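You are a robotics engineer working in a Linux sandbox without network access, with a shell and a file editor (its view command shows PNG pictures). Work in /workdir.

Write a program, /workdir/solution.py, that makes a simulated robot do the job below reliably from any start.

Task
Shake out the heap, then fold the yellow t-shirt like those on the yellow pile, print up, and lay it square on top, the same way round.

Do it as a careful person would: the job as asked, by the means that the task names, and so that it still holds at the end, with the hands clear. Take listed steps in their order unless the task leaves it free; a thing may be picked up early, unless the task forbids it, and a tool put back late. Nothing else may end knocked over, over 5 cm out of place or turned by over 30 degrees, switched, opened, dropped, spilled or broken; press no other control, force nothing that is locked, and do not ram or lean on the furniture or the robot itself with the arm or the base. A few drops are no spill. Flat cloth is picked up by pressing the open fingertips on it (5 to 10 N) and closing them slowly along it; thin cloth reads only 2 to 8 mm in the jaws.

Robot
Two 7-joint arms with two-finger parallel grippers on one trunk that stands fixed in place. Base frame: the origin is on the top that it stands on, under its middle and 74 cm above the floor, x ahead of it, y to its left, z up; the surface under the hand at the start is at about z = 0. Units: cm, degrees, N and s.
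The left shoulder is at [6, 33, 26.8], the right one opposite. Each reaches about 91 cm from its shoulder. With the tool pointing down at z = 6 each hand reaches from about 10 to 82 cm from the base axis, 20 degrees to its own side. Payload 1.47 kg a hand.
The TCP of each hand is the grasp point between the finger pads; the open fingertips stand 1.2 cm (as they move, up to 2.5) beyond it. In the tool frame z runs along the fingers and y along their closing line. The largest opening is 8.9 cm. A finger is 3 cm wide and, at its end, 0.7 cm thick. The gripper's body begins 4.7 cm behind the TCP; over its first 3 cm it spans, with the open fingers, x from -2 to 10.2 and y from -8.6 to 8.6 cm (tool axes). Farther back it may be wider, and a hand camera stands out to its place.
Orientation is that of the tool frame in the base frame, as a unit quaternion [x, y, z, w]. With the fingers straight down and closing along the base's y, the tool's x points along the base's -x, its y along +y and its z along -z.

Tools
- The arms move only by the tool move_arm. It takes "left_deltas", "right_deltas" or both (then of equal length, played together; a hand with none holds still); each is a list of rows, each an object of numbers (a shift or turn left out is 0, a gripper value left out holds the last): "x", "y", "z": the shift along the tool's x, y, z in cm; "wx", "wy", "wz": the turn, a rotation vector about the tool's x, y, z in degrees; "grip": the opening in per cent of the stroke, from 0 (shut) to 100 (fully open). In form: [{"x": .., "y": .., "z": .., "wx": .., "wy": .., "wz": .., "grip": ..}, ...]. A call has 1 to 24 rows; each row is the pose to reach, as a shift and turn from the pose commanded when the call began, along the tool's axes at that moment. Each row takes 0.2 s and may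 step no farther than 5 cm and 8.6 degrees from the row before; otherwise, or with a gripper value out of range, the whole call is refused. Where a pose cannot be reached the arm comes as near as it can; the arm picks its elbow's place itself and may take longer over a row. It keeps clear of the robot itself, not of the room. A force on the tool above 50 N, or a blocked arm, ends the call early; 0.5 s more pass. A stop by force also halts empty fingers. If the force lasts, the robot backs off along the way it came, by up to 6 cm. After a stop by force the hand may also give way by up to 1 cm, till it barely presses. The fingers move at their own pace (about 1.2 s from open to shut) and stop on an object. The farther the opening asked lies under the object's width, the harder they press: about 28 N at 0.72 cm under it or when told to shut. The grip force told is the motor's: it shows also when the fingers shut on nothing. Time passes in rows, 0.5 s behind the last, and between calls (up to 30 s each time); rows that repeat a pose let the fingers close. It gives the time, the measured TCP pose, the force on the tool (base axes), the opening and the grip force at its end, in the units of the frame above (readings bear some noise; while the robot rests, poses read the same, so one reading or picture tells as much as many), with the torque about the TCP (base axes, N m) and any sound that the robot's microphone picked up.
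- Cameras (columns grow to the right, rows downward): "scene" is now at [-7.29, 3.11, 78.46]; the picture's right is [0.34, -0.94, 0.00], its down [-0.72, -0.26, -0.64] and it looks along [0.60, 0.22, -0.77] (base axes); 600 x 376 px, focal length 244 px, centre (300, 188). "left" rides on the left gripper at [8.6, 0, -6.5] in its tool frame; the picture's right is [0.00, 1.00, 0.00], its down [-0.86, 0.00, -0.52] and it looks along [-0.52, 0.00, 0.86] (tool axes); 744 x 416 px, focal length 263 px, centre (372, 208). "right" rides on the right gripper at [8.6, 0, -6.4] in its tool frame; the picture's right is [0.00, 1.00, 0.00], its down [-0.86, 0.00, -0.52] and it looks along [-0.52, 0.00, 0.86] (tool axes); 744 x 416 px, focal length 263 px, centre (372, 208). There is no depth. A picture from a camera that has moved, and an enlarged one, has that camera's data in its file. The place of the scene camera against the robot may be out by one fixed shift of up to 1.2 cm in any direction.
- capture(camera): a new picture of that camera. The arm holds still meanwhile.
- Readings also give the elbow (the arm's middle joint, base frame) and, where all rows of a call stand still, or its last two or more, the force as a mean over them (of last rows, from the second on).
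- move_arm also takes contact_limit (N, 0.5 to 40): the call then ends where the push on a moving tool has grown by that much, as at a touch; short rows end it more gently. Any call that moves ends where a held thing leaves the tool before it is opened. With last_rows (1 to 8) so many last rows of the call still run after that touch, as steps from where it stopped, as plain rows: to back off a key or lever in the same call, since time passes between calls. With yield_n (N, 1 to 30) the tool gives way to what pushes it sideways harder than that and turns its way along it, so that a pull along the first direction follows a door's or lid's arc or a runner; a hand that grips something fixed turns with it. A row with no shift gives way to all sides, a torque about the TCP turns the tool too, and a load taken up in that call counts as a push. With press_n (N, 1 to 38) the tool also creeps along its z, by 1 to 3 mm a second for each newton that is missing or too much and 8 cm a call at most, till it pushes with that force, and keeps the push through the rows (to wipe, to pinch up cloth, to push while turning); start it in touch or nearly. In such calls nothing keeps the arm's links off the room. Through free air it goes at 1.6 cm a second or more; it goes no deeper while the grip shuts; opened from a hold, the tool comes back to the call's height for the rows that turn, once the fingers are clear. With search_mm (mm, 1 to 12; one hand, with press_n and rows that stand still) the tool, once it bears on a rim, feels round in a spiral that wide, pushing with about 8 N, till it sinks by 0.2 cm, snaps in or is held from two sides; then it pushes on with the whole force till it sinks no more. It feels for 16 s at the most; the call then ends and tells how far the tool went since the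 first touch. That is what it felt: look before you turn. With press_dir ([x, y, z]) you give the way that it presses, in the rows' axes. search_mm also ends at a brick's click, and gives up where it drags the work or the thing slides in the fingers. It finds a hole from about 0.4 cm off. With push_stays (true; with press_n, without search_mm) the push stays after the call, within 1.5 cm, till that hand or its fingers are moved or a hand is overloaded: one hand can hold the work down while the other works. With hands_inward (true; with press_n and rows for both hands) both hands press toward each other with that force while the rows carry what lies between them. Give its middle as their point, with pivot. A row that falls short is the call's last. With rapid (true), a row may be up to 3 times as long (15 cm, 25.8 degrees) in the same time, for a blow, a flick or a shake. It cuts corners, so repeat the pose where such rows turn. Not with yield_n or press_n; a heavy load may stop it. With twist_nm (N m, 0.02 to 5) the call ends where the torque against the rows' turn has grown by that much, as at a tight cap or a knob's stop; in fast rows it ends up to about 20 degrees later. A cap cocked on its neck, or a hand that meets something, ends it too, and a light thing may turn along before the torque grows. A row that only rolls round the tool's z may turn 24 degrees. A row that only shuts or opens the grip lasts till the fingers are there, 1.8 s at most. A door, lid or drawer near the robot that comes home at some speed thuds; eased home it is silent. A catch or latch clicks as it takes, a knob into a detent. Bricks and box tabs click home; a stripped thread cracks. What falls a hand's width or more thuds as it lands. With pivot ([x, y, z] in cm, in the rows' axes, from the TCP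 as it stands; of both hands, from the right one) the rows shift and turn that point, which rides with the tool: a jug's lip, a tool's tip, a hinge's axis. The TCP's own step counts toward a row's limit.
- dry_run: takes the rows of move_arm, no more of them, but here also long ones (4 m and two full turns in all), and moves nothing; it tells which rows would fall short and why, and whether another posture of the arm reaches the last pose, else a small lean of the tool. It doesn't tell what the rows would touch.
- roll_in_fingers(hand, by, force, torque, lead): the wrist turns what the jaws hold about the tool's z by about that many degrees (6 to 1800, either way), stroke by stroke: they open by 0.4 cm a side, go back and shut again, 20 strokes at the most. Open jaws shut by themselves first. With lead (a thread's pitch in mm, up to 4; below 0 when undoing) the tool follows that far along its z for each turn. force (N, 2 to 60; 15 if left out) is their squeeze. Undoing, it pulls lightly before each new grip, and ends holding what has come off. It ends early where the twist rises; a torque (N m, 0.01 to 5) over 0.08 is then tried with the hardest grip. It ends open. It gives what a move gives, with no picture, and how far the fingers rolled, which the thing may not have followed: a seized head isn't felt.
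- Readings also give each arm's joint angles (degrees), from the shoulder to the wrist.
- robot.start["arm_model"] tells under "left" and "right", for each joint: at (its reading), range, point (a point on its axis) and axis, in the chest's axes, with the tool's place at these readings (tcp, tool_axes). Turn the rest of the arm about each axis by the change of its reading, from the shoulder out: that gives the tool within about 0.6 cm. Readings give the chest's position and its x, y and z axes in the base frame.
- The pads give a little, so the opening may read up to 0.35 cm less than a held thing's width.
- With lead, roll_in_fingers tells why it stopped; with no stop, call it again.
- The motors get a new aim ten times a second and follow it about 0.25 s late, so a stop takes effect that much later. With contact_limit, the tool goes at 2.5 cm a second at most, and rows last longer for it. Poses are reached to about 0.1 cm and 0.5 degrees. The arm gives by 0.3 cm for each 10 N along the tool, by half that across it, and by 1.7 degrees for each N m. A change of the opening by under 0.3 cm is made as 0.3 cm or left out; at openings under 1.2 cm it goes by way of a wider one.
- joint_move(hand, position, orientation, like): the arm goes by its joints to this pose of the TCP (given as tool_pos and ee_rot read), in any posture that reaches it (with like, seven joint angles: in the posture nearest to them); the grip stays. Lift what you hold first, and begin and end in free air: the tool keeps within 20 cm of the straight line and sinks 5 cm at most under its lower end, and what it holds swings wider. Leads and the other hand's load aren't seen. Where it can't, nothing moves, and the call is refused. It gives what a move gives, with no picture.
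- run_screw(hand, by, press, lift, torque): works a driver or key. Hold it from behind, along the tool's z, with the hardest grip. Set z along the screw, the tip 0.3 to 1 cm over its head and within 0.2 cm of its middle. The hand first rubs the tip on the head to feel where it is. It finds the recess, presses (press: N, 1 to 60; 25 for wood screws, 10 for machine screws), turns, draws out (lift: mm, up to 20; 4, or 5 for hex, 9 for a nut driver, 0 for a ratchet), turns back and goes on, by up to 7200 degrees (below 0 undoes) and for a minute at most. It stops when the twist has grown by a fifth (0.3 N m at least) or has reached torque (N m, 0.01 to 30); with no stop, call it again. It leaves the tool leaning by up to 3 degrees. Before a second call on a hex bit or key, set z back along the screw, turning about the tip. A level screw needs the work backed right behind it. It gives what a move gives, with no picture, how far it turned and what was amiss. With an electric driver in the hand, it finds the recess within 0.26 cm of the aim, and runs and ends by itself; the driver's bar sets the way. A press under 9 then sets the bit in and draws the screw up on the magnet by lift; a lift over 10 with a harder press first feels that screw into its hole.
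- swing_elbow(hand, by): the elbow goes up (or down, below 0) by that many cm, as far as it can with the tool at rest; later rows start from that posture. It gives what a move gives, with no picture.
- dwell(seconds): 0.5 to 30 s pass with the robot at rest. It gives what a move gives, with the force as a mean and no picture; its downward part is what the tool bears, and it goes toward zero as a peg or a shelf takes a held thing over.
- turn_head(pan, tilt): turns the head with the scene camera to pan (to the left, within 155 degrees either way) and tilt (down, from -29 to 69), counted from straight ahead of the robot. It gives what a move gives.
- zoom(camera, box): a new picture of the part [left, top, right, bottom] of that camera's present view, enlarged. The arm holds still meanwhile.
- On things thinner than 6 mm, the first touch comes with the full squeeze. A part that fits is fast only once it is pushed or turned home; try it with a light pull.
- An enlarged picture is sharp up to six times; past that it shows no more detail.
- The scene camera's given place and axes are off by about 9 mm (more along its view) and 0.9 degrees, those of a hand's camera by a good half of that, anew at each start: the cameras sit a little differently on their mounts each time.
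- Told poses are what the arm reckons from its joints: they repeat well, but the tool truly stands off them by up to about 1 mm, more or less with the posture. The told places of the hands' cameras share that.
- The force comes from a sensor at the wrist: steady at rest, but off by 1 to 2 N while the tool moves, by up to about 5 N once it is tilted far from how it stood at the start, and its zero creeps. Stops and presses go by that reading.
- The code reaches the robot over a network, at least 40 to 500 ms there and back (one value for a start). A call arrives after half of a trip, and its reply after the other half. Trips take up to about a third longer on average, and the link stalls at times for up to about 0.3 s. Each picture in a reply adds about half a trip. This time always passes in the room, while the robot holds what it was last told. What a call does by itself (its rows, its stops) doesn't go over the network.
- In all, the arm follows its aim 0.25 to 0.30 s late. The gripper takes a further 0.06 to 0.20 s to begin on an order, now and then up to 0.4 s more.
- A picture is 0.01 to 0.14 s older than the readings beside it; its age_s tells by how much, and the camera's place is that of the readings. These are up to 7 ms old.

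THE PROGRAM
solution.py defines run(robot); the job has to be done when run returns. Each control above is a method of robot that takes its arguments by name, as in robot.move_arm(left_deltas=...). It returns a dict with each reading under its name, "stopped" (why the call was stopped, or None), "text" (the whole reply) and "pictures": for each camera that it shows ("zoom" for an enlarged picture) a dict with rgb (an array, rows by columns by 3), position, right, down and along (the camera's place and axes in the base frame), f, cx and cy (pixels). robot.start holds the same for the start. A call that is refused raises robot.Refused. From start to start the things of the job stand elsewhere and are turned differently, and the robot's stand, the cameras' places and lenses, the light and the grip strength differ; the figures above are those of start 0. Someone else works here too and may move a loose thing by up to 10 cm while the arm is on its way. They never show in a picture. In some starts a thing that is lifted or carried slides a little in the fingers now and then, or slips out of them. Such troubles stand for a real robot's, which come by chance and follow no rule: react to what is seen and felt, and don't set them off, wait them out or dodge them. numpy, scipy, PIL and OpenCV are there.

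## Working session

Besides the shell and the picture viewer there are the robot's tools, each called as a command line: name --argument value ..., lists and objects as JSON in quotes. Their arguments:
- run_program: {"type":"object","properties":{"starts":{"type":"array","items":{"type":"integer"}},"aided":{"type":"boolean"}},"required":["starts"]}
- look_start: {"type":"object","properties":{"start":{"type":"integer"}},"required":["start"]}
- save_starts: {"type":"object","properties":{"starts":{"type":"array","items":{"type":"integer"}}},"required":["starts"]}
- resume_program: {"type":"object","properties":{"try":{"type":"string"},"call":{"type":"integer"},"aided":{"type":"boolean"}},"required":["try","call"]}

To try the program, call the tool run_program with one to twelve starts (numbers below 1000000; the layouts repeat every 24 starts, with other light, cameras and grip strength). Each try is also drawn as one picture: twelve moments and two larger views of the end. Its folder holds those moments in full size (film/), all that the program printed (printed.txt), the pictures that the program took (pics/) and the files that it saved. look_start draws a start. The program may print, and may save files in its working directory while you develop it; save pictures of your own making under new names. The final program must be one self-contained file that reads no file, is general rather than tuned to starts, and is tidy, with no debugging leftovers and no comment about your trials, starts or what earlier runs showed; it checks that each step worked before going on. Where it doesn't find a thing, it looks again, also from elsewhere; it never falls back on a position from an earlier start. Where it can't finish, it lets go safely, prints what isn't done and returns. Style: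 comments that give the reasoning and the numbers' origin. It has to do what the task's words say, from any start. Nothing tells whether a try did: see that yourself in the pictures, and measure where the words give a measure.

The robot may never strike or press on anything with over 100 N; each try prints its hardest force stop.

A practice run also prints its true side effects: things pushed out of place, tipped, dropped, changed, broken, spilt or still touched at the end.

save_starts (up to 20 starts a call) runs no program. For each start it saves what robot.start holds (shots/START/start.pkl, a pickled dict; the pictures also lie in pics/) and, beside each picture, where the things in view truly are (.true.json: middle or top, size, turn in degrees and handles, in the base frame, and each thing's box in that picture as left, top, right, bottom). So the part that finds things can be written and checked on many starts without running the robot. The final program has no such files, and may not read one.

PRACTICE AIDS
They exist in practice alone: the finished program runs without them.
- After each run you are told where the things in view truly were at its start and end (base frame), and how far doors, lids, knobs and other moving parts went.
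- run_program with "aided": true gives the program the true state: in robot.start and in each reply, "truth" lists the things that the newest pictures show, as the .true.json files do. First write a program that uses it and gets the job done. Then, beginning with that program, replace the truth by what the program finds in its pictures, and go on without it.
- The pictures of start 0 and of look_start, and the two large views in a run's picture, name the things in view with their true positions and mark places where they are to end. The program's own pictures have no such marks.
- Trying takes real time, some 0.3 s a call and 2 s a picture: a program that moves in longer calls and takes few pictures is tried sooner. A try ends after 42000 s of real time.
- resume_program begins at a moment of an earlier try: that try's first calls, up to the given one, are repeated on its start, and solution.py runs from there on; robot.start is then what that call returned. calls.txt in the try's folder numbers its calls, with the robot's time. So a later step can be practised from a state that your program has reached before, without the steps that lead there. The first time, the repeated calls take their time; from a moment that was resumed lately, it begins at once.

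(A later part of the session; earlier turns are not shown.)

```bash
cd /workdir; cat src/a_geo.py
```

```text
from collections import namedtuple
from itertools import product

import cv2
import numpy as np
from scipy import ndimage
from scipy.spatial.transform import Rotation

LEFT, RIGHT = "left", "right"
HANDS = (LEFT, RIGHT)
OTHER = {LEFT: RIGHT, RIGHT: LEFT}
SIDE = {LEFT: 1, RIGHT: -1}
SHOULDER = {LEFT: np.array([6.0, 33.0, 26.8]), RIGHT: np.array([6.0, -33.0, 26.8])}
UP = np.array([0.0, 0.0, 1.0])


class Trouble(Exception):
    """A step did not work; the text says what was seen or felt."""


# ------------------------------------------------------------------ geometry

def vec(*values):
    return np.array(values, float)


def norm(v):
    return np.linalg.norm(v, axis=-1)


def unit(v):
    v = np.asarray(v, float)
    return v / np.maximum(norm(v), 1e-9)[..., None]


def wrap(angle, half=180.0):
    return (angle + half) % (2 * half) - half


def heading(v):
    return np.degrees(np.arctan2(v[..., 1], v[..., 0]))


def along(angle):
    return np.stack([np.cos(np.radians(angle)), np.sin(np.radians(angle))], -1)


def lattice(first, second):
    return np.stack(np.meshgrid(first, second, indexing="ij"), -1).astype(float)


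def at_height(points, z):
    points = np.asarray(points, float)[..., :2]
    return np.concatenate([points, np.broadcast_to(z, points.shape[:-1])[..., None]], -1)


def subdivide(path, parts):
    """Cuts each leg of a path (its last axis but one) into equal parts."""
    t = np.arange(parts)[:, None] / parts
    legs = path[..., :-1, None, :] * (1 - t) + path[..., 1:, None, :] * t
    return np.concatenate([legs.reshape(path.shape[:-2] + (-1, path.shape[-1])), path[..., -1:, :]], -2)


class Frame:
    """A place on the table. Local points are (across, ahead), with an optional height."""

    def __init__(self, origin, angle):
        self.origin, self.angle = np.asarray(origin, float), angle
        self.axes = np.array([along(angle - 90), along(angle)])

    def world(self, points):
        points = np.array(points, float)
        points[..., :2] = self.origin + points[..., :2] @ self.axes
        return points

    def local(self, points):
        return (np.asarray(points)[..., :2] - self.origin) @ self.axes.T


def bearing(hand, point):
    """The heading from the shoulder. It runs on through the inner side and past the back,
    as the arm goes there between the mast and its own base, away from the walls."""
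    inward = -60 * SIDE[hand]
    return inward + wrap(heading(np.asarray(point)[..., :2] - SHOULDER[hand][:2]) - inward)


# A pose is [x, y, z, yaw, lean_x, lean_y]: yaw is the heading of the tool's x (the
# camera's side), lean is the way and the angle by which the fingers leave the vertical.
# Yaw is kept within 180 degrees of the hand's bearing from its shoulder, so that a
# straight blend of two poses never winds the last joint through its stop.

def pose(hand, xy, z, yaw=None, lean=(0.0, 0.0)):
    out = bearing(hand, xy)
    return np.r_[xy[:2], z, out if yaw is None else out + wrap(yaw - out), lean]


def raised(poses, dz):
    return poses + vec(0, 0, dz, 0, 0, 0)


def shifted(poses, shift):
    return poses + np.r_[shift, 0, 0, 0, 0]


def tool_axes(poses):
    poses = np.asarray(poses)
    tilt = np.stack([poses[..., 5], -poses[..., 4], 0 * poses[..., 4]], -1).reshape(-1, 3)
    c, s = along(poses[..., 3]).reshape(-1, 2).T
    upright = np.array([[c, s, 0 * c], [s, -c, 0 * c], [0 * c, 0 * c, 0 * c - 1]]).transpose(2, 0, 1)
    return (Rotation.from_rotvec(tilt, degrees=True).as_matrix() @ upright).reshape(poses.shape[:-1] + (3, 3))


def pose_of(hand, position, axes):
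    lean = unit(axes[:2, 2]) * np.degrees(np.arccos(np.clip(-axes[2, 2], -1, 1)))
    x = Rotation.from_rotvec([-lean[1], lean[0], 0], degrees=True).apply(axes[:, 0])
    return pose(hand, position, position[2], heading(x), lean)


# From arm_model, with the arm straight up: the step to each joint from the one before. The joints
# turn about z and y by turns, and the left arm's readings count the z turns the other way.
JOINT_STEPS = np.array([(0, 0, 0), (0, 0, 0), (0, 0, 0), (5.25, 0, 29.3), (-7.75, 0, 0), (0, 0, 34.3), (-7.6, 0, 0)])
JOINT_RANGE = np.array([(-175, -116, -175, -3, -175, -95, -175), (175, 118, 175, 181, 175, 178, 175)])
JOINT_SENSE = {LEFT: vec(-1, 1, -1, 1, -1, 1, -1), RIGHT: np.ones(7)}
HAND_LENGTH, WRIST_STEP, WRIST_REACH = 24.6, 7.6, (13.5, 64.0)
# Arm and hand as balls: link, middle in that link's axes, radius. The arm's were laid over its
# pictures; the hand's follow its description, with the jaws half open and the camera at -x.
BALLS = np.array([
    (1, 0, 7, 0, 6), (1, 0, 6, 12, 4.5), (2, 3, 6, 22, 5), (3, 0, 0, 0, 5.5), (3, 0, -6.5, 0, 5.5),
    (3, -7.75, -8.5, 7, 5), (3, -7.75, 0, 8, 5.3), (3, -7.75, 0, 18, 5.2), (4, 0, -8, 27.5, 3.8),
    (4, 0, -6.5, 34.3, 4.6), (5, 0, 0, 0, 4.8), (6, 0, 0, -4.5, 4.5), (6, 0, 0, 6, 5),
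    (6, 0, 2, 14.6, 4), (6, 0, -2, 14.6, 4), (6, 0, 4.2, 19.1, 2.4), (6, 0, -4.2, 19.1, 2.4), (6, 0, 2, 25.4, 1.5),
    (6, 0, -2, 25.4, 1.5), (6, -8.6, 0, 17.6, 2.4), (6, -5.5, 0, 12.6, 2.2), (6, 5.5, 0, 11.6, 2.6)])
LINK, RADII = BALLS[:, 0].astype(int), BALLS[:, 4]


def links(hand, joints):
    """The places and axes of the seven links."""
    place, axes = SHOULDER[hand], np.eye(3)
    places, frames = [], []
    for k, step in enumerate(JOINT_STEPS):
        c, s = np.moveaxis(along(joints[..., k]), -1, 0)
        a, b = (2, 0) if k % 2 else (0, 1)
        turn = np.zeros(c.shape + (3, 3)) + np.eye(3)
        turn[..., a, a], turn[..., a, b], turn[..., b, a], turn[..., b, b] = c, -s, s, c
        place, axes = place + axes @ step, axes @ turn
        places.append(np.broadcast_to(place, c.shape + (3,)))
        frames.append(axes)
    return np.stack(places, -2), np.stack(frames, -3)


def approach(hand, joints, poses, times, moving=np.ones(7)):
    """Steps the joints toward the poses by the least motion, which is how the robot does it."""
    goal = tool_axes(poses) * (-1, -1, 1)
    for _ in range(times):
        places, frames = links(hand, joints)
        pivots = np.where(np.arange(7)[:, None] % 2, frames[..., 1], frames[..., 2])
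        tcp = places[..., 6, :] + HAND_LENGTH * pivots[..., 6, :]
        rates = np.concatenate([np.cross(pivots, tcp[..., None, :] - places) / 100, pivots], -1) * moving[:, None]
        miss = np.concatenate([(poses[..., :3] - tcp) / 100, np.cross(frames[..., 6, :, :], goal, axis=-2).sum(-1) / 2], -1)
        step = rates @ np.linalg.solve(np.swapaxes(rates, -1, -2) @ rates + 1e-4 * np.eye(6), miss[..., None])
        step = np.degrees(step[..., 0])
        joints = joints + step / np.maximum(abs(step).max(-1, keepdims=True) / 35, 1)
    return joints


def elbow_up(hand, poses):
    """The joints that give these poses with the elbow as high as the first joint's stop allows."""
    out = bearing(hand, poses)
    base = np.clip(out, -160, 160)
    guess = np.stack(np.broadcast_arrays(base, 0, out - base, 110, 0, 70, out - poses[..., 3]), -1)
    return approach(hand, guess, poses, 7, vec(1, 1, 0, 1, 1, 1, 1))


def joints_along(hand, paths, joints=None):
    """The joints at each pose of the paths, setting out from given ones or with the elbow up."""
    joints = elbow_up(hand, paths[..., 0, :]) if joints is None else np.broadcast_to(joints, paths.shape[:-2] + (7,))
    found = []
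    for poses in np.moveaxis(paths, -2, 0):
        joints = approach(hand, joints, poses, 2)
        found.append(joints)
    return np.stack(found, -2)


def balls_of(hand, joints):
    places, frames = links(hand, joints)
    return places[..., LINK, :] + np.einsum("...bij,bj->...bi", frames[..., LINK, :, :], BALLS[:, 1:4])


def within_reach(hand, poses):
    """Leans the tool from or toward the shoulder as little as brings the wrist into reach."""
    leans = np.array(sorted(range(-20, 51, 5), key=abs), float)
    tries = np.repeat(poses[..., None, :], len(leans), -2)
    tries[..., 4:] += along(bearing(hand, poses))[..., None, :] * leans[:, None]
    lean = np.radians(norm(tries[..., 4:]))[..., None]
    fingers = np.concatenate([unit(tries[..., 4:]) * np.sin(lean), -np.cos(lean)], -1)
    flange = tries[..., :3] - HAND_LENGTH * fingers
    side = at_height(along(bearing(hand, flange) + 90), 0.0)
    span = norm(flange - WRIST_STEP * unit(np.cross(fingers, side)) - SHOULDER[hand])
    # A wrist right over the shoulder would spin the first joint, so 10 cm are kept from there.
    margin = np.min([span - WRIST_REACH[0], WRIST_REACH[1] - span, norm(flange[..., :2] - SHOULDER[hand][:2]) - 10], 0)
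    first = np.argmax(np.minimum(margin, 3), -1)
    return np.take_along_axis(tries, first[..., None, None], -2)[..., 0, :]


def gaps_between(left_joints, right_joints):
    """The least gap between the arms, for each pairing of a left path with a right one."""
    a = np.moveaxis(balls_of(LEFT, left_joints), 1, 0).astype(np.float32)
    b = np.moveaxis(balls_of(RIGHT, right_joints), 1, 0).astype(np.float32)
    a, b = a.reshape(len(a), -1, 3), b.reshape(len(b), -1, 3)
    squares = (a * a).sum(-1)[:, :, None] + (b * b).sum(-1)[:, None] - 2 * a @ b.transpose(0, 2, 1)
    nearest = np.sqrt(np.maximum(squares.min(0), 0)).reshape(len(left_joints), len(RADII), len(right_joints), -1)
    return (nearest - RADII[:, None, None] - RADII).min((1, 3))


def post_gap(points, centre, radius, top):
    return np.hypot(np.maximum(norm(points[..., :2] - centre[:2]) - radius, 0), np.maximum(points[..., 2] - top, 0))


class Room:
    """The table top as a rectangle: u runs to the long wall, v along it to the open end."""

    # Triangulated in the pictures: the walls stand 1 cm behind the top, and the window sill
    # juts 5 cm over it, 15 to 19 cm up, along the last 31 cm before the open end.
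    WALL_GAP, SILL_DEPTH, SILL_LENGTH, SILL_Z = 0.7, 5.0, 31.0, (15.0, 19.0)

    def __init__(self, angle, low, high):
        self.angle, self.low, self.high = angle, vec(*low), vec(*high)
        self.axes = np.array([along(angle), along(angle + 90)])

    def inside(self, points):
        """How far points are from the nearest edge of the top (negative: beyond it)."""
        uv = np.asarray(points)[..., :2] @ self.axes.T
        return np.minimum(uv - self.low, self.high - uv).min(-1)

    def free(self, points):
        """How far table points are from an edge and from the feet of the robot."""
        feet = [norm(points[..., :2] - SHOULDER[h][:2]) - 6.5 for h in HANDS]
        return np.min(feet + [norm(points[..., :2] - vec(2, 0)) - 6, self.inside(points)], 0)

    def gaps(self, hand, points):
        """How far points are from the walls, the sill, the mast and the other arm's base."""
        u, v = np.moveaxis(points[..., :2] @ self.axes.T, -1, 0)
        z = points[..., 2]
        sill = norm(np.maximum(np.stack([self.high[0] - self.SILL_DEPTH - u, self.high[1] - self.SILL_LENGTH - v,
                                         np.maximum(self.SILL_Z[0] - z, z - self.SILL_Z[1])], -1), 0))
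        return np.min([self.high[0] + self.WALL_GAP - u, v - self.low[1] + self.WALL_GAP, sill,
                       post_gap(points, SHOULDER[OTHER[hand]], 8, 36),
                       post_gap(points, vec(0, 0), 2.5, 90), post_gap(points, vec(3, 0), 4.5, 10)], 0)

    def clearance(self, hand, poses, joints, load=()):
        """The least room that hand and arm have, the ends of reach and of the joints included.
        A load is a set of balls (across the jaws, depth under the TCP, radius)."""
        balls, (places, frames) = balls_of(hand, joints), links(hand, joints)
        own = np.where(LINK == 6, post_gap(balls, SHOULDER[hand], 6, 33), 99)
        span = norm(places[..., 5, :] - SHOULDER[hand])
        short = norm(places[..., 6, :] + HAND_LENGTH * frames[..., 6, :, 2] - poses[..., :3])
        stops = np.minimum(joints - JOINT_RANGE[0], JOINT_RANGE[1] - joints).min(-1)
        rooms = [(np.minimum(self.gaps(hand, balls), own) - RADII).min(-1), WRIST_REACH[1] - span, 8 - 4 * short, stops / 3 - 1]
        for across, depth, radius in load:
            ball = at_height(poses[..., :2] + across * along(poses[..., 3]), poses[..., 2] - depth)
            rooms.append(np.minimum(self.gaps(hand, ball), post_gap(ball, SHOULDER[hand], 6, 33)) - radius)
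        return np.min(rooms, 0)

    def clearance_at(self, hand, poses):
        return self.clearance(hand, poses, elbow_up(hand, poses))
```

```bash
cd /workdir; cat src/c_arm.py
```

```text
# -------------------------------------------------------------------- motion

ENOUGH = 3.0    # more clearance than this earns nothing: the room is known to about 2 cm
TOO_TIGHT = -0.5  # the balls stand out of the real arm by about this much
TIP = 2.6       # height of the TCP when nearly shut fingertips touch the table
HOVER = 12.0    # from here a hand camera sees 9 cm all round the coming grip
AJAR = 45       # per cent: 4 cm between the fingertips
STROKE = 0.089  # cm of opening for each per cent

Ways = namedtuple("Ways", "paths joints rooms costs")
Plan = namedtuple("Plan", "worth room paths")


def merit(clearance):
    return np.minimum(clearance, ENOUGH) + 4 * np.minimum(clearance - 1, 0)


def need(clearance):
    if clearance < TOO_TIGHT:
        raise Trouble("there is no room for the arms there")


def standing(joints):
    return Ways(np.zeros((1, 1, 6)), joints[None, None], vec(99), vec(0))


def best_together(choices):
    """Picks one way for each hand, out of hand -> Ways, so that the arms also keep apart."""
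    left, right = (Ways(*(field[np.argsort(ways.costs - merit(ways.rooms))[:20]] for field in ways))
                   for ways in (choices[LEFT], choices[RIGHT]))
    # The robot guards its arms against each other, so a near miss there counts for less.
    rooms = np.minimum(np.minimum.outer(left.rooms, right.rooms), gaps_between(left.joints, right.joints) + 0.5)
    worths = merit(rooms) - np.add.outer(left.costs, right.costs)
    i, j = np.unravel_index(np.argmax(worths), worths.shape)
    return Plan(worths[i, j], rooms[i, j], {LEFT: left.paths[i], RIGHT: right.paths[j]})


def ways_to_work(room, hand, points, closing, slack, roll=0.0, holding=None):
    """The ways to pinch at the first point and carry on through the others, with the jaws
    closing along the given headings or up to slack degrees off them. The tool may tip
    about the closing line, which keeps both fingertips on the table; roll is a further lean.
    holding is the pose and the joints of a hand that has its grip already."""
    points = np.asarray(points, float)
    yaws = np.broadcast_to(closing, len(points)) + 90.0
    yaws = yaws - 180 * np.round(np.mean(yaws - bearing(hand, points)) / 180)
    kinds = np.array(list(product((-180, 0, 180), np.arange(-slack, slack + 1, 15), (0, -10, 10, -20, 20))), float)
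    yaws = yaws + kinds[:, :1] + kinds[:, 1:2]
    winding = abs(yaws - bearing(hand, points)).max(1)
    kinds, yaws = (a[winding <= max(180, winding.min())] for a in (kinds, yaws))
    paths = np.concatenate([np.broadcast_to(points, yaws.shape + (3,)), yaws[..., None],
                            kinds[:, 2, None, None] * along(yaws) + roll], -1)
    paths[:, 1:] = within_reach(hand, paths[:, 1:])
    costs = abs(kinds[:, 1]) / 50 + (kinds[:, 2] / 14) ** 2
    start, joints = raised(paths[:, :1], HOVER - TIP), None
    if holding:
        start[:], joints = holding
        paths[:, :1] = start
        costs = costs + abs(paths[:, 1, 3] - start[:, 0, 3]) / 60
    fine = np.concatenate([start, subdivide(paths, 3)], 1)
    joints = joints_along(hand, fine, joints)
    return Ways(paths, joints, room.clearance(hand, fine, joints).min(-1), costs)


def plan_pair(room, works):
    """Shares two works (arguments of ways_to_work) out to the hands."""
    return max((best_together({hand: ways_to_work(room, hand, *work) for hand, work in zip(order, works)})
                for order in (HANDS, HANDS[::-1])), key=lambda plan: plan.worth)


def paths_between(hand, start, goal):
    """Paths through free air: straight or round the shoulder, level or over a rise."""
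    t = np.linspace(0, 1, 17)[:, None]
    swell = np.minimum(1, 4 * np.minimum(t, 1 - t))[:, 0]
    straight = start + t * (goal - start)
    ends, centre = np.array([start, goal]), SHOULDER[hand][:2]
    angles = np.interp(t[:, 0], (0, 1), bearing(hand, ends))
    radii = np.interp(t[:, 0], (0, 1), norm(ends[:, :2] - centre))
    paths = []
    rounds = [(None, 0), (0, 0), (15, -15), (17, -12), (19, -8), (20, 0), (22, 0), (24, 0), (28, 0), (36, 0)]
    for (radius, lean), rise in product(rounds, (0, 22, 32, 42, 50)):
        path = straight.copy()
        if radius is not None:
            path[:, :2] = centre + along(angles) * (radii + swell * (radius - radii) * (radius > 0))[:, None]
            path[:, 4:] += along(angles) * (lean * swell)[:, None]
        path[:, 2] += swell * np.maximum(rise - path[:, 2], 0)
        paths.append(path)
    paths = np.array(paths)
    paths[:, 1:-1] = within_reach(hand, paths[:, 1:-1])
    return paths


class Arms:
    """Moves the arms and keeps the newest readings."""

    def __init__(self, robot, room):
        self.robot, self.room, self.last = robot, room, robot.start

    def call(self, control, **arguments):
        reply = getattr(self.robot, control)(**arguments)
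        if "left_tool_pos" in reply:
            self.last = reply
        return reply

    def reading(self, hand, name):
        return np.array(self.last[f"{hand}_{name}"], float)

    def axes(self, hand):
        return Rotation.from_quat(self.reading(hand, "ee_rot")).as_matrix()

    def pose(self, hand):
        return pose_of(hand, self.reading(hand, "tool_pos"), self.axes(hand))

    def joints(self, hand):
        return self.reading(hand, "joint angles") * JOINT_SENSE[hand]

    def holds(self, hand):
        """Empty jaws read 0; two layers of this cloth read 0.2 cm and more."""
        return 0.1 < self.reading(hand, "gripper_width") < 2.2

    def play(self, tracks, grips=None, **options):
        """Runs hand -> poses, one a row. grips: hand -> an opening, or one for each row."""
        count = len(next(iter(tracks.values())))
        for first in range(0, count, 24):
            arguments, fast = dict(options), False
            for hand, track in tracks.items():
                part, axes = track[first:first + 24], self.axes(hand)
                turns = Rotation.from_matrix(axes.T @ tool_axes(part))
                rows = np.c_[(part[:, :3] - self.reading(hand, "tool_pos")) @ axes, turns.as_rotvec(degrees=True)]
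                steps = np.diff(rows, axis=0, prepend=0)
                fast = fast or norm(steps[:, :3]).max() > 4.7 or norm(steps[:, 3:]).max() > 8.2
                rows = [dict(zip(("x", "y", "z", "wx", "wy", "wz"), row.tolist())) for row in rows]
                if grips and hand in grips:
                    for row, grip in zip(rows, np.broadcast_to(np.array(grips[hand], float), count)[first:]):
                        if not np.isnan(grip):
                            row["grip"] = float(grip)
                arguments[hand + "_deltas"] = rows
            if fast:
                arguments["rapid"] = True
            stopped = self.call("move_arm", **arguments)["stopped"]
            if stopped:
                raise Trouble(f"a move was stopped: {stopped}")

    def paced(self, paths, step, turn=None):
        """Rows along hand -> path, evenly spaced by at most step cm and turn degrees."""
        turn = turn or (7.5 if step < 4.7 else 22.0)
        fine, effort = {}, 1e-6
        for hand, path in paths.items():
            fine[hand] = subdivide(np.vstack([self.pose(hand), path]), 6)
            turns = Rotation.from_matrix(tool_axes(fine[hand]))
            effort = np.max(np.broadcast_arrays(effort, norm(np.diff(fine[hand][:, :3], axis=0)) / step,
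                                                np.degrees((turns[:-1].inv() * turns[1:]).magnitude()) / turn), 0)
        spent = np.r_[0, np.cumsum(effort)]
        marks = np.linspace(0, spent[-1], int(np.ceil(spent[-1])) + 1)[1:]
        return {hand: np.stack([np.interp(marks, spent, c) for c in path.T], -1) for hand, path in fine.items()}

    def foresee(self, hand, paths, load=()):
        """What paths that begin at the present pose would bring. An arm that stands too tight
        already may still move, so long as that gets no worse."""
        joints = joints_along(hand, paths, self.joints(hand))
        rooms = self.room.clearance(hand, paths, joints, load)
        lengths = norm(np.diff(paths[..., :3], axis=1)).sum(1)
        return Ways(paths, joints, rooms[:, 1:].min(-1) - np.minimum(rooms[:, 0], 0), lengths / 40)

    def raise_elbow(self, hand, tolerance=7.0):
        """The elbow wanders sideways as the wrist turns; the plans count on it being up."""
        elbow = links(hand, elbow_up(hand, self.pose(hand)))[0][3]
        if norm(elbow - self.reading(hand, "elbow")) > tolerance:
            self.call("swing_elbow", hand=hand, by=30)

    def follow(self, paths, step=4.5, turn=None, grips=None, exact=2.0):
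        tracks = self.paced(paths, step, turn)
        for hand, track in tracks.items():
            path = subdivide(np.vstack([self.pose(hand), track]), 2)[None]
            if self.foresee(hand, path).rooms[0] < TOO_TIGHT:
                self.raise_elbow(hand, 2.0)
                need(self.foresee(hand, path).rooms[0] + 0.5)
        self.play(tracks, grips)
        for hand, track in tracks.items():
            if norm(self.pose(hand)[:3] - track[-1, :3]) > exact:
                raise Trouble(f"the {hand} arm fell short")

    def route(self, goals, load):
        return best_together({hand: self.foresee(hand, paths_between(hand, self.pose(hand), goals[hand]), load)
                              if hand in goals else standing(self.joints(hand)) for hand in HANDS})

    def travel(self, goals, grip=None, load=()):
        """Takes one hand or both to their goals by the roomiest way, slower where it is tight.
        A tight way is gone in two legs, with the elbow raised between them."""
        plan = self.route(goals, load)
        if len(goals) == 2 and plan.room < 0.5:
            for hand in sorted(HANDS, key=lambda h: -self.route({h: goals[h]}, load).worth):
                self.travel({hand: goals[hand]}, grip, load)
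            return
        for hand, goal in goals.items():
            if plan.room < 2 and abs(bearing(hand, goal) - bearing(hand, self.pose(hand))) > 100:
                self.travel({hand: self.stopover(hand, goal, load)}, grip, load)
                plan = self.route(goals, load)
        need(plan.room)
        step, turn = (4.0, 12.0) if len(load) else (float(np.clip(3 * plan.room, 4.5, 10)), 20.0)
        self.follow({hand: plan.paths[hand][1:] for hand in goals}, step, turn, None if grip is None else dict.fromkeys(goals, grip))
        for hand in goals:
            self.raise_elbow(hand)

    def stopover(self, hand, goal, load):
        """The pose on the way to a goal from which an arm with its elbow up gets on best."""
        ways = self.foresee(hand, paths_between(hand, self.pose(hand), goal), load)
        options = []
        for k in (6, 8, 10):
            rooms = self.room.clearance(hand, ways.paths[:, 1:k + 1], ways.joints[:, 1:k + 1], load).min(-1)
            rest = ways.paths[:, k:]
            rooms = np.minimum(rooms, self.room.clearance(hand, rest, joints_along(hand, rest), load).min(-1))
            options += zip(merit(rooms) - ways.costs, rest[:, 0])
        return max(options, key=lambda option: option[0])[1]

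    def rest_pose(self, hand):
        """Ahead of its shoulder and high, the arm hides nothing of the table's middle."""
        spots = np.array([pose(hand, SHOULDER[hand][:2] + 23 * along(-SIDE[hand] * a), 32) for a in (0, 10, 20, 30)])
        return spots[np.argmax(np.minimum(self.room.clearance_at(hand, spots), ENOUGH + 1))]

    def park(self, hands=HANDS):
        goals = {hand: self.rest_pose(hand) for hand in hands}
        goals = {hand: goal for hand, goal in goals.items() if norm(goal[:3] - self.pose(hand)[:3]) > 1}
        if goals:
            self.travel(goals, AJAR)

    def pinch(self, grips, floor=0.0, draws=None):
        """Sets the open fingertips on the cloth at hand -> pose, presses with 7 N and shuts them.
        With draws (hand -> shift) the hand slides meanwhile, so that one finger stays put."""
        self.follow({h: [np.r_[p[:2], floor + TIP + z, p[3:]] for z in (3.5, 0.7)] for h, p in grips.items()}, 3.5)
        for _ in range(3):
            self.call("move_arm", press_n=7, **{hand + "_deltas": [{}] * 3 for hand in grips})
            if all(self.reading(hand, "force")[2] > 3 for hand in grips):
                break
        rows = {}
        for hand in grips:
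            rows[hand + "_deltas"] = [{"grip": 0.0}]
            if draws:
                x, y, z = (np.r_[draws[hand], 0] @ self.axes(hand)).tolist()
                opening = self.reading(hand, "gripper_width") / STROKE
                rows[hand + "_deltas"] = [{"x": x * t, "y": y * t, "z": z * t, "grip": float(opening * (1 - u))}
                                          for t, u in ((0.15, 0.25), (0.4, 0.5), (0.65, 0.75), (0.9, 1), (1, 1), (1, 1))]
        self.call("move_arm", press_n=7, **rows)

    def check_hold(self, hands):
        for hand in hands:
            if not self.holds(hand):
                raise Trouble(f"the {hand} hand holds no cloth")

    def let_go(self, hands, opening=AJAR):
        """Opens where the hands are, then draws them straight up out of the cloth."""
        rise = vec(0.1, 0.2, 0.3, 0.5, 2.0, 5.0, 9.0)
        self.play({h: self.pose(h) + np.outer(rise, vec(0, 0, 1, 0, 0, 0)) for h in hands}, dict.fromkeys(hands, opening))
```

```bash
cd /workdir; cat src/d_job.py
```

```text
# ---------------------------------------------------------------------- the job

PILE_TOP = 4.1


class Style:
    grip_x, final_shakes = 12.5, 1
    opening, bite, anchored, roll, width, arch, spare = 45, 3.5, True, 0.0, 18.0, 0.7, 0.8
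    half_from_neck, half_opening = False, 45
    carry_opening, overhang, carry_anchored, carry_fold_end = 65, 1.5, False, False


def fold_work(frame, edge, target, opening, bite, roll, slack):
    """Takes a rim point over to a target, both given in a frame. The hand stays inside the half
    circle, so the cloth is never taut and what lies on the table is not dragged."""
    inward, crease = unit(target - edge), norm(target - edge) / 2
    half_jaw = opening * STROKE / 2
    start = edge + inward * (bite if Style.anchored else bite - half_jaw)
    end = target - inward * (bite + Style.spare) * (1 if Style.anchored else 0.5)
    t = np.radians([0, 35, 70, 110, 145, 180])[:, None]
    rise = max(Style.arch * (crease - bite / 2), 3.0)
    points = frame.world(np.c_[start + (end - start) * (1 - np.cos(t)) / 2, TIP + rise * np.sin(t) + 1.0 * t / np.pi])
    way = inward @ frame.axes
    return points, heading(way), slack, -way * roll * vec(0, 0.1, 0.4, 0.7, 1, 1)[:, None]


def side_fold(frame, hem, sleeve, crease):
    return [fold_work(frame, p, vec(2 * crease - p[0], p[1]), Style.opening, Style.bite, Style.roll, 15)
            for p in (hem + (0, 1.6), sleeve)]


def half_fold(frame, hem_sides, neck_sides, hem, neck):
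    ends = [[vec(x + k * 2.2, y) for k, x in zip((1, -1), sides)] for sides, y in ((hem_sides, hem), (neck_sides, neck))]
    if Style.half_from_neck:
        ends = [[p - (0, 1.5) for p in ends[1]], [p + (0, 1.0) for p in ends[0]]]
    else:
        ends[1] = [p - (0, 0.7) for p in ends[1]]
    return [fold_work(frame, a, b, Style.half_opening, Style.half_opening * STROKE - 0.5, 0.0, 30) for a, b in zip(*ends)]


def all_folds(frame):
    sides = vec(-1, 1) * Style.width / 2
    return [side_fold(frame, HEM_CORNER * (k, 1), SLEEVE_TIP * (k, 1), k * Style.width / 2) for k in (1, -1)] + [
        half_fold(frame, sides, sides, 0, LENGTH)]


def packet_of(shirt):
    if Style.half_from_neck:
        return Frame(shirt.world((0, LENGTH / 4)), shirt.angle + 180), LENGTH / 2, False
    return Frame(shirt.world((0, 3 * LENGTH / 4)), shirt.angle), LENGTH / 2, True


def lay_profile(depth):
    """(ahead, z) from shaking to lying, for cloth that hangs `depth` cm from the fingertips.
    It touches down at a shallow slope, so the lowest edge trails instead of tucking under,
    and is drawn a little at the end to pull it smooth."""
    top = depth + TIP + 3
    return np.array([[depth / 2, top + 10], [depth + 3, top], [depth - 5, top - 7], [3, TIP + 2.2], [0, TIP + 0.8]])


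def top_point(x):
    """The point of the pattern's upper edge at x from the middle."""
    return vec(x, np.interp(abs(x), *np.transpose([COLLAR, SHOULDER_END, SLEEVE_TIP])))


class Layout:
    """Finds places on the table where the cloth has room and the hands can do their work."""

    CELL = 3

    def __init__(self, room, things):
        self.room = room
        self.grid = lattice(np.arange(-18, 85, self.CELL), np.arange(-60, 62, self.CELL))
        self.free = np.minimum(room.free(self.grid), norm(self.grid[..., None, :] - things).min(-1) - 4)
        self.reach = {}
        for hand, high in product(HANDS, (False, True)):
            rooms = []
            for turn in (-100, 0, 100) if high else (-120, -60, 0, 60, 120):
                poses = np.concatenate([at_height(self.grid, 46.0 if high else TIP),
                                        bearing(hand, self.grid)[..., None] + turn, 0 * self.grid], -1)
                rooms.append(room.clearance_at(hand, within_reach(hand, poses) if high else poses))
            self.reach[hand, high] = np.maximum(np.max(rooms, 0), -10)

    def value(self, layer, points):
        cells = np.moveaxis((points[..., :2] - self.grid[0, 0]) / self.CELL, -1, 0)
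        return ndimage.map_coordinates(layer, cells, order=1, cval=-20)

    def places(self, cloth, tasks, angles, hands=HANDS):
        """For each angle the best frame and its room. cloth: local points that must lie on free
        table; tasks: pairs of lists of local points, one list for each hand."""
        origins = lattice(np.arange(4, 70, 1.5), np.arange(-44, 46, 1.5)).reshape(-1, 2)
        found = []
        for angle in angles:
            turned = Frame((0, 0), angle)

            def reached(hand, points):
                return np.min([self.value(self.reach[hand, p[2] > 25], origins + p[:2]) for p in turned.world(points)], 0)

            rooms = [self.value(self.free, origins + p) for p in turned.world(cloth)]
            for first, second in tasks:
                rooms.append(np.max([np.minimum(reached(h, first), reached(OTHER[h], second)) for h in hands], 0))
            # Of places that are all roomy enough, the one with the most room all round is taken.
            rooms = np.array(rooms)
            best = np.argmax(np.minimum(rooms.min(0), ENOUGH + 2) + 0.1 * np.minimum(rooms, 12).mean(0))
            found.append((rooms[:, best].min(), Frame(origins[best], angle)))
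        return found

    def flat_places(self):
        """Frames for the open shirt, with what each is worth to the folds that follow."""
        tasks = [[work[0][[0, -1]] for work in fold] for fold in all_folds(Frame((0, 0), 90))]
        tasks.append([[(k * 12, SHOULDER_END[1] - y, z) for y, z in lay_profile(SHOULDER_END[1])[[1, -1]]] for k in (1, -1)])
        found = []
        for clear, frame in self.places(PATTERN.outline[::20], tasks, np.arange(-180, 180, 15)):
            if clear > -1:
                worths = [plan_pair(self.room, fold).worth for fold in all_folds(frame)]
                found.append((min(merit(clear), *worths) + 0.3 * np.mean(worths), frame))
        return found


class Job:
    def __init__(self, robot):
        self.room = find_room(list(robot.start["pictures"].values()))
        self.arms = Arms(robot, self.room)
        self.head = None
        self.pile = self.layout = self.flat_places = None

    # ---- looking

    def picture(self, camera):
        return self.arms.call("capture", camera=camera)["pictures"][camera]

    def scene(self, pan, tilt):
        if self.head != (pan, tilt):
            self.arms.call("turn_head", pan=pan, tilt=tilt)
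            self.head = pan, tilt
        return self.picture("scene")

    def look_down(self, hand, centre, z, size):
        """The patch at a place, seen by a hand's camera from just high enough to show all of it:
        clear of the fingers the camera sees from 7 degrees one side of straight down to 42 the other."""
        height = z + size / 1.02
        views = np.array([pose(hand, centre + (0.39 * (height - z) - 8.6) * along(yaw), height - 6.5, yaw)
                          for yaw in np.arange(0, 360, 20)])
        views = np.r_[views, within_reach(hand, views)]
        worths = merit(self.room.clearance_at(hand, views)) - abs(views[:, 3] - bearing(hand, views)) / 200
        best = views[np.argsort(-worths)[:4]]
        self.arms.travel({hand: max(best, key=lambda view: self.arms.route({hand: view}, ()).worth)}, AJAR)
        seen = patches(self.picture(hand), self.room, z)
        return min(seen, key=lambda patch: norm(patch.centre - centre) - patch.area / 30, default=None)

    @staticmethod
    def nearer_hand(point):
        return min(HANDS, key=lambda hand: norm(point - SHOULDER[hand][:2]))

    def measure_packet(self, centre, z, hand=None):
        """Looks at a folded shirt from above, again if it is not in the middle of the view."""
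        for _ in range(3):
            patch = self.look_down(hand or self.nearer_hand(centre), centre, z, 38)
            if patch is None:
                break
            if not patch.cut and norm(patch.centre - centre) < 4:
                return Packet(patch)
            centre = patch.centre
        raise Trouble("no folded shirt is seen there")

    def survey(self):
        """Finds the pile and what else lies on the table."""
        pictures = [self.picture(hand) for hand in HANDS] + [self.scene(pan, 58) for pan in (-115, -55, 0)]
        things = [other_things(picture, self.room) for picture in pictures]
        seen = [patch for picture in pictures for patch in patches(picture, self.room, PILE_TOP)]
        for patch in sorted(seen, key=lambda p: -p.box()[3] - min(len(p.printed()), 200) / 1000):
            try:
                pile = self.measure_packet(patch.centre, PILE_TOP)
            except Trouble:
                continue
            if pile.fill > 0.9:
                things += [pile.patch.points[::23], pile.patch.outline[::6], other_things(pile.patch.picture, self.room)]
                self.pile, self.layout = pile, Layout(self.room, np.concatenate(things))
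                self.flat_places = [(worth + 0.5 * self.stack_plan(*packet_of(frame))[0], frame)
                                    for worth, frame in self.layout.flat_places()]
                return
        raise Trouble("the yellow pile was not found")

    def look(self):
        """The loose shirt as the head sees it, enlarged."""
        for pan, tilt in ((0, 58), (40, 58), (-40, 58), (0, 40)):
            picture = self.scene(pan, tilt)
            loose = [p for p in patches(picture, self.room, 0.5) if norm(p.centre - self.pile.origin) > 16]
            if loose and not loose[0].cut:
                pixels = project(picture, at_height(loose[0].outline, 0.5))
                box = np.r_[np.maximum(pixels.min(0) - 12, 0), np.minimum(pixels.max(0) + 12, picture["rgb"].shape[1::-1])]
                enlarged = self.arms.call("zoom", camera="scene", box=box.astype(int).tolist())["pictures"]["zoom"]
                return min(patches(enlarged, self.room, 0.5) + loose[:1],
                           key=lambda p: norm(p.centre - loose[0].centre) + 3 * (p is loose[0]))
        raise Trouble("the shirt is not in view")

    # ---- gripping

    def take(self, patch, paths, opening=AJAR, anchored=False, floor=0.0):
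        """Pinches at the start of each path. From just above, each hand's camera corrects the
        place; these corrections are returned. A hand that comes up empty tries farther in."""
        arms = self.arms
        draws = {h: anchored * unit(path[-1, :2] - path[0, :2]) * opening * STROKE / 2 for h, path in paths.items()}
        starts = {hand: shifted(path[0], -draws[hand]) for hand, path in paths.items()}
        arms.travel({hand: raised(start, HOVER - TIP) for hand, start in starts.items()}, opening)
        shifts = {hand: self.correction(patch, hand, start[:2]) for hand, start in starts.items()}
        empty = list(paths)
        for deeper in (0.0, 1.0, 2.0):
            arms.pinch({h: shifted(starts[h], shifts[h] + deeper * patch.inward(starts[h][:2], 5.0)[0]) for h in empty},
                       floor, draws if anchored else None)
            empty = [hand for hand in empty if not arms.holds(hand)]
            if not empty:
                return shifts
            arms.let_go(empty, opening)
        raise Trouble("the cloth would not be pinched")

    def correction(self, patch, hand, point):
        shift, agreement = realign(patch, self.picture(hand), point)
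        if agreement < 0.85 or abs(shift).max() > 4.2:
            raise Trouble("the cloth is not where it was seen")
        return shift

    @staticmethod
    def rim_grip(patch, point):
        """Just inside the rim, closing across it: that takes the edge and little else."""
        point = patch.outline[np.argmin(norm(patch.outline - point))]
        inward = patch.inward(point, 3.5)[0]
        return point + 1.6 * inward, heading(inward)

    def shake(self, tops, times):
        beat = vec(-11, -11, 0, 0)
        self.arms.play({h: top + np.outer(np.tile(beat, times), vec(0, 0, 1, 0, 0, 0)) for h, top in tops.items()})

    # ---- opening the heap

    def trail_plan(self, patch, tip, hand):
        """A way to lift the shirt by one tip and draw it out toward that hand's own side."""
        point, closing = self.rim_grip(patch, tip)
        idle = standing(elbow_up(OTHER[hand], self.arms.rest_pose(OTHER[hand])))
        task = [(0, 0, 12), (0, 50, 58)], [(0, 30, TIP), (0, 46, TIP)]
        cloth = list(product((-9, 0, 9), (10, 20, 30, 40, 52))) + [(0, 0)]
        plans = []
        for clear, frame in self.layout.places(cloth, [task], -90 * SIDE[hand] + vec(-20, -10, 0, 10, 20), [hand]):
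            points = np.r_[at_height([point, point], vec(TIP, 16)), frame.world([(0, 36, 66), (0, 52, 57), (0, 0, 12)])]
            # The tool turns with the arm, as a twist does no harm to cloth hanging from one tip.
            turn = bearing(hand, points) - bearing(hand, point)
            plan = best_together({hand: ways_to_work(self.room, hand, points, closing + turn, 45), OTHER[hand]: idle})
            plans.append(Plan(plan.worth + merit(clear), plan.room, {hand: plan.paths[hand]}))
        return max(plans, key=lambda plan: plan.worth)

    def trail(self, paths):
        (hand, path), = paths.items()
        self.arms.follow({hand: path[1:3]}, 11, exact=8)
        self.shake({hand: path[2]}, 2)
        self.arms.follow({hand: path[3]}, 7, exact=8)
        self.arms.follow({hand: path[4]})
        self.arms.check_hold([hand])

    def far_tip(self, hand):
        """What hung lowest from this hand now lies farthest from it."""
        patch = self.look()
        return patch, patch.farthest(lambda p: norm(p - self.arms.pose(hand)[:2]))

    def shake_out(self, heap):
        """Hung from any point, a shirt's lowest point is one of its corners, and hung from that,
        the corner across from it. Ends with the shirt laid down from these two."""
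        arms, first = self.arms, self.nearer_hand(heap.centre)
        second = OTHER[first]
        if heap.area < 500:
            heap = self.look_down(first, heap.centre, 1.0, 34) or heap
        tips = sorted(heap.tips(), key=lambda tip: heap.inward(tip, 6.0)[1])[:3]
        plan = max((self.trail_plan(heap, tip, first) for tip in tips), key=lambda plan: min(plan.room, 1.5))
        need(plan.room)
        self.take(heap, plan.paths)
        self.trail(plan.paths)

        patch, tip = self.far_tip(first)
        plan = self.trail_plan(patch, tip, second)
        need(plan.room)
        arms.let_go([first])
        arms.park([first])
        self.take(patch, plan.paths)
        self.trail(plan.paths)

        patch, tip = self.far_tip(second)
        arms.raise_elbow(second)
        held = arms.pose(second)
        paths = self.spread_plan([self.rim_grip(patch, tip), (held[:2], held[3] - 90)], second)
        self.take(patch, {first: paths[first]})
        self.spread(paths, 2)

    @staticmethod
    def carry_works(grips, frame, sign, span, depth, slack):
        """Both hands' ways from their grips up to the shaking and down into a frame;
        sign tells on which side of the frame the first grip ends."""
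        (a, _), (b, _) = grips
        turn = wrap(heading(sign * frame.axes[0]) - heading(a - b))
        profile = lay_profile(depth)
        middle = ((a + b) / 2 + frame.world((0, profile[0, 0]))) / 2
        works = []
        for k, (point, closing) in zip((1, -1), grips):
            halfway = middle + k * along(heading(a - b) + turn / 2) * norm(a - b) / 2
            points = np.r_[at_height([point, point, halfway], vec(TIP, 14, 0.7 * profile[0, 1])),
                           frame.world(np.insert(profile, 0, k * sign * span / 2, 1))]
            works.append((points, closing + turn * np.r_[0, 0, 0.5, np.ones(len(profile))], slack))
        return works, turn

    def best_carry(self, candidates, holder=None):
        """candidates: (worth of the place, works, turn). Plans the likeliest few in full.
        holder is the hand that has the second grip already."""
        plans = []
        for place, works, turn in sorted(candidates, key=lambda c: abs(c[2]) / 60 - c[0])[:7]:
            if holder:
                holding = self.arms.pose(holder), self.arms.joints(holder)
                plan = best_together({OTHER[holder]: ways_to_work(self.room, OTHER[holder], *works[0]),
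                                      holder: ways_to_work(self.room, holder, *works[1], holding=holding)})
            else:
                plan = plan_pair(self.room, works)
            plans.append(plan._replace(worth=place + plan.worth - abs(turn) / 90))
        plan = max(plans, key=lambda plan: plan.worth, default=Plan(0, -9, None))
        need(plan.room)
        return plan.paths

    def spread_plan(self, grips, holder=None):
        span, depth = float(np.clip(norm(grips[0][0] - grips[1][0]) + 3, 30, 50)), 33.0
        lay = [np.insert(lay_profile(depth)[[1, -1]], 0, k * span / 2, 1) for k in (1, -1)]
        regrip = [[(k * 14, depth - 5, TIP), (k * span / 2, 0, TIP)] for k in (1, -1)]
        rim = subdivide(np.array([(0, 0), (span / 2 + 2, 0), (span / 2, 14), (14, depth), (0, depth)]), 2)
        candidates = []
        for clear, frame in self.layout.places(np.r_[rim, rim * (-1, 1)], [lay, regrip], (-45, -30, -15, 0, 15, 30, 45, 150, 165, 180, 195, 210)):
            for sign in (1, -1):
                works, turn = self.carry_works(grips, frame, sign, span, depth, 60)
                if abs(turn) < 150 and clear > -1:
                    # Drawn toward the robot, the far end lies where it is best seen and reached.
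                    candidates.append((merit(clear) - abs(wrap(frame.angle)) / 180, works, turn))
        return self.best_carry(candidates, holder)

    @staticmethod
    def top_grip(shirt, side):
        """The place on the upper edge, as near a shoulder as may be, that lies at the rim with
        no other part of the shirt on or under it; None if that edge is hidden."""
        options = []
        for x in np.arange(8, 23, 1.5):
            point = top_point(side * x)
            gap = abs(shirt.patch.outside(shirt.placed(point)))
            if gap < 2.5:
                options.append((abs(x - Style.grip_x) / 4 + max(gap - 1, 0) + 2 * shirt.doubled(point - (side, 2)), side * x))
        return top_point(min(options)[1]) if options else None

    def flat_plan(self, shirt, points):
        """Held by the shoulders, front and back hang straight and the sleeves fall into place."""
        grips = [self.rim_grip(shirt.patch, shirt.placed(point)) for point in points]
        span, middle = norm(points[0] - points[1]) - 1.2, np.mean(points, 0) - (0, 1.5)
        candidates = []
        for worth, frame in self.flat_places:
            works, turn = self.carry_works(grips, Frame(frame.world(middle), frame.angle + 180),
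                                           1 if shirt.shows_print() else -1, span, middle[1], 15)
            if abs(turn) < 150:
                candidates.append((worth, works, turn))
        return self.best_carry(candidates)

    def spread(self, paths, shakes):
        """Lifts the shirt by both grips, draws it taut, shakes it and lays it down."""
        arms = self.arms
        outward = {hand: unit(paths[hand][3, :2] - paths[OTHER[hand]][3, :2]) for hand in HANDS}
        planned = norm(paths[LEFT][3, :2] - paths[RIGHT][3, :2])
        span = min(norm(arms.pose(LEFT)[:2] - arms.pose(RIGHT)[:2]), planned)

        def at_span(index):
            return {hand: shifted(paths[hand][index], outward[hand] * (span - planned) / 2) for hand in HANDS}

        arms.follow({hand: np.r_[paths[hand][1:3], [top]] for hand, top in at_span(3).items()}, 9)
        # The cloth gives about 1 cm a newton, and a pinch holds at least 5 N.
        while True:
            arms.check_hold(HANDS)
            pull = -np.mean([arms.reading(hand, "force")[:2] @ outward[hand] for hand in HANDS])
            if pull > 1.0 or span > planned + 6:
                break
            span += 2.5 if planned > 35 else 1.5
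            arms.follow(at_span(3))
        span -= np.clip(pull - 0.8, 0, 2.5) * planned / 60
        if shakes:
            self.shake(at_span(3), shakes)
        arms.follow(at_span(4), 7)
        arms.follow(at_span(slice(5, None)))
        arms.check_hold(HANDS)
        arms.let_go(HANDS)
        arms.park()

    def ready(self, shirt):
        body, sleeves = shirt.strays()
        return (body < 2.5 and sleeves < 3.5 and not shirt.shows_print()
                and all(plan_pair(self.room, fold).room > TOO_TIGHT for fold in all_folds(shirt)))

    def lay_flat(self):
        """Looks and regrips until the shirt lies open, print down, where it can be folded."""
        tries = None  # lay-downs since the last shaking out
        for _ in range(14):
            try:
                patch = self.look()
                if tries is not None:
                    shirt = Shirt(patch)
                    if self.ready(shirt):
                        return shirt
                    tries += 1
                    points = [self.top_grip(shirt, side) for side in (1, -1)]
                    if tries <= 4 and shirt.misfit < Style.misfit and all(point is not None for point in points):
                        paths = self.flat_plan(shirt, points)
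                        self.take(patch, paths)
                        self.spread(paths, Style.final_shakes)
                        continue
                    if tries <= 2 and shirt.misfit < Style.misfit:
                        paths = self.spread_plan([self.rim_grip(patch, shirt.world(shirt.corner(HEM_CORNER * (k, 1)))) for k in (1, -1)])
                        self.take(patch, paths)
                        self.spread(paths, 2)
                        continue
                tries = None
                self.shake_out(patch)
                tries = 0
            except Trouble as trouble:
                self.recover(trouble)
        raise Trouble("the shirt would not lie flat")

    def recover(self, trouble):
        """Sets down whatever is held in the table's middle, and clears the view."""
        print("trying again:", trouble)
        arms = self.arms
        high = [hand for hand in HANDS if arms.holds(hand) and arms.pose(hand)[2] > 16]
        if high:
            arms.travel({hand: pose(hand, vec(30, 12 * SIDE[hand]), 10) for hand in high})
        low = [hand for hand in HANDS if arms.pose(hand)[2] < 16]
        if low:
            arms.let_go(low)
        arms.park()

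    # ---- folding

    def fold_over(self, patch, works, opening):
        plan = plan_pair(self.room, works)
        need(plan.room)
        shifts = self.take(patch, plan.paths, opening, Style.anchored)
        self.arms.follow({hand: shifted(path[1:], shifts[hand]) for hand, path in plan.paths.items()}, 3.0)
        self.arms.check_hold(HANDS)
        self.arms.let_go(HANDS, opening)
        self.arms.park()
        return self.look()

    def fold(self, shirt):
        corners = {k: [shirt.corner(point * (k, 1)) for point in (HEM_CORNER, SLEEVE_TIP)] for k in (1, -1)}
        patch = shirt.patch
        for k in (1, -1):
            patch = self.fold_over(patch, side_fold(shirt, *corners[k], k * Style.width / 2), Style.opening)
        x, y = shirt.local(patch.outline).T
        sides = [[np.median(x[band & (k * x > 5)]) for k in (-1, 1)] for band in ((y > 2.5) & (y < 8), (y > 31) & (y < 38))]
        hem, neck = np.median(y[(y < 8) & (abs(x) < 6)]), np.percentile(y[(y > 35) & (abs(x) < 8)], 90)
        return self.fold_over(patch, half_fold(shirt, *sides, hem, neck), Style.half_opening)

    # ---- stacking

    def stack_plan(self, packet, length, turn_over=False):
        """The hand, its way up from the packet's collar end, and its way down onto the pile."""
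        pile, hand = self.pile, self.nearer_hand(self.pile.origin)
        if Style.carry_fold_end:
            pile, packet = (Frame(frame.origin, frame.angle + 180) for frame in (pile, packet))
        half_jaw = Style.carry_opening * STROKE / 2
        bite = 2 * half_jaw - 0.6
        depth = length - bite
        carry = PILE_TOP + TIP + depth + 4
        grip = length / 2 - (bite if Style.carry_anchored else bite - half_jaw)
        lift = packet.world([(0, grip, TIP), (0, grip - 0.2 * depth, TIP + 0.5 * depth),
                             (0, grip - 0.6 * depth, TIP + 0.95 * depth), (0, grip - 0.8 * depth, carry)])
        end = length / 2 - bite + 0.5
        back, top = end - depth - Style.overhang, PILE_TOP + TIP
        lay = pile.world([(0, back - 2, carry), (0, back, top + depth), (0, back + 0.5 * depth, top + 0.7 * depth),
                          (0, end - 2.5, top + 3), (0, end, top + 0.5)])

        def best(points, yaws, leans):
            """For each yaw the worth, the room and the path with the best of the leans."""
            paths = np.array([[np.c_[points, np.tile(pose(hand, points.mean(0), 0, yaw, lean)[3:], (len(points), 1))]
                               for lean in options] for yaw, options in zip(yaws, leans)])
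            paths[..., 1:, :] = within_reach(hand, paths[..., 1:, :])
            fine = subdivide(paths, 2)
            rooms = self.room.clearance(hand, fine, joints_along(hand, fine)).min(-1)
            worths = merit(rooms) - (norm(np.array(leans)) / 14) ** 2
            return [(w.max(), r[w.argmax()], p[w.argmax()]) for w, r, p in zip(worths, rooms, paths)]

        turns = np.array([0, 10, -10, 20, -20, 30, -30] * 2)
        yaws = np.repeat((90, -90), 7) + turns
        ups = best(lift, packet.angle + yaws, [np.outer((0, 10, -10, 20, -20), along(packet.angle + yaw)) for yaw in yaws])
        downs = best(lay, pile.angle + yaws + 180 * turn_over, [np.outer((0, -6, 6, -12, -20), along(bearing(hand, lay[-1])))] * 14)
        return max(((min(up[0], down[0]) - abs(turn) / 15, min(up[1], down[1]), hand, up[2], down[2])
                    for up, down, turn in zip(ups, downs, turns)), key=lambda plan: plan[0])

    def stack(self, packet, turn_over=False):
        arms = self.arms
        _, tight, hand, up, down = self.stack_plan(packet, packet.length, turn_over)
        load = [(k * 5, d, 4.5) for k in (1, -1) for d in (8, 16)]
        need(tight)
        shift = self.take(packet.patch, {hand: up}, Style.carry_opening, Style.carry_anchored, 0.6)[hand]
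        arms.follow({hand: shifted(up[1:], shift)}, 3.5)
        arms.check_hold([hand])
        self.peek("lifted")
        arms.travel({hand: down[0]}, load=load)
        arms.check_hold([hand])
        self.peek("over")
        arms.follow({hand: down[1:]}, 2.5)
        self.peek("laid")
        arms.let_go([hand], Style.carry_opening)

    def peek(self, tag):
        pass


Style.misfit = 1.9
```

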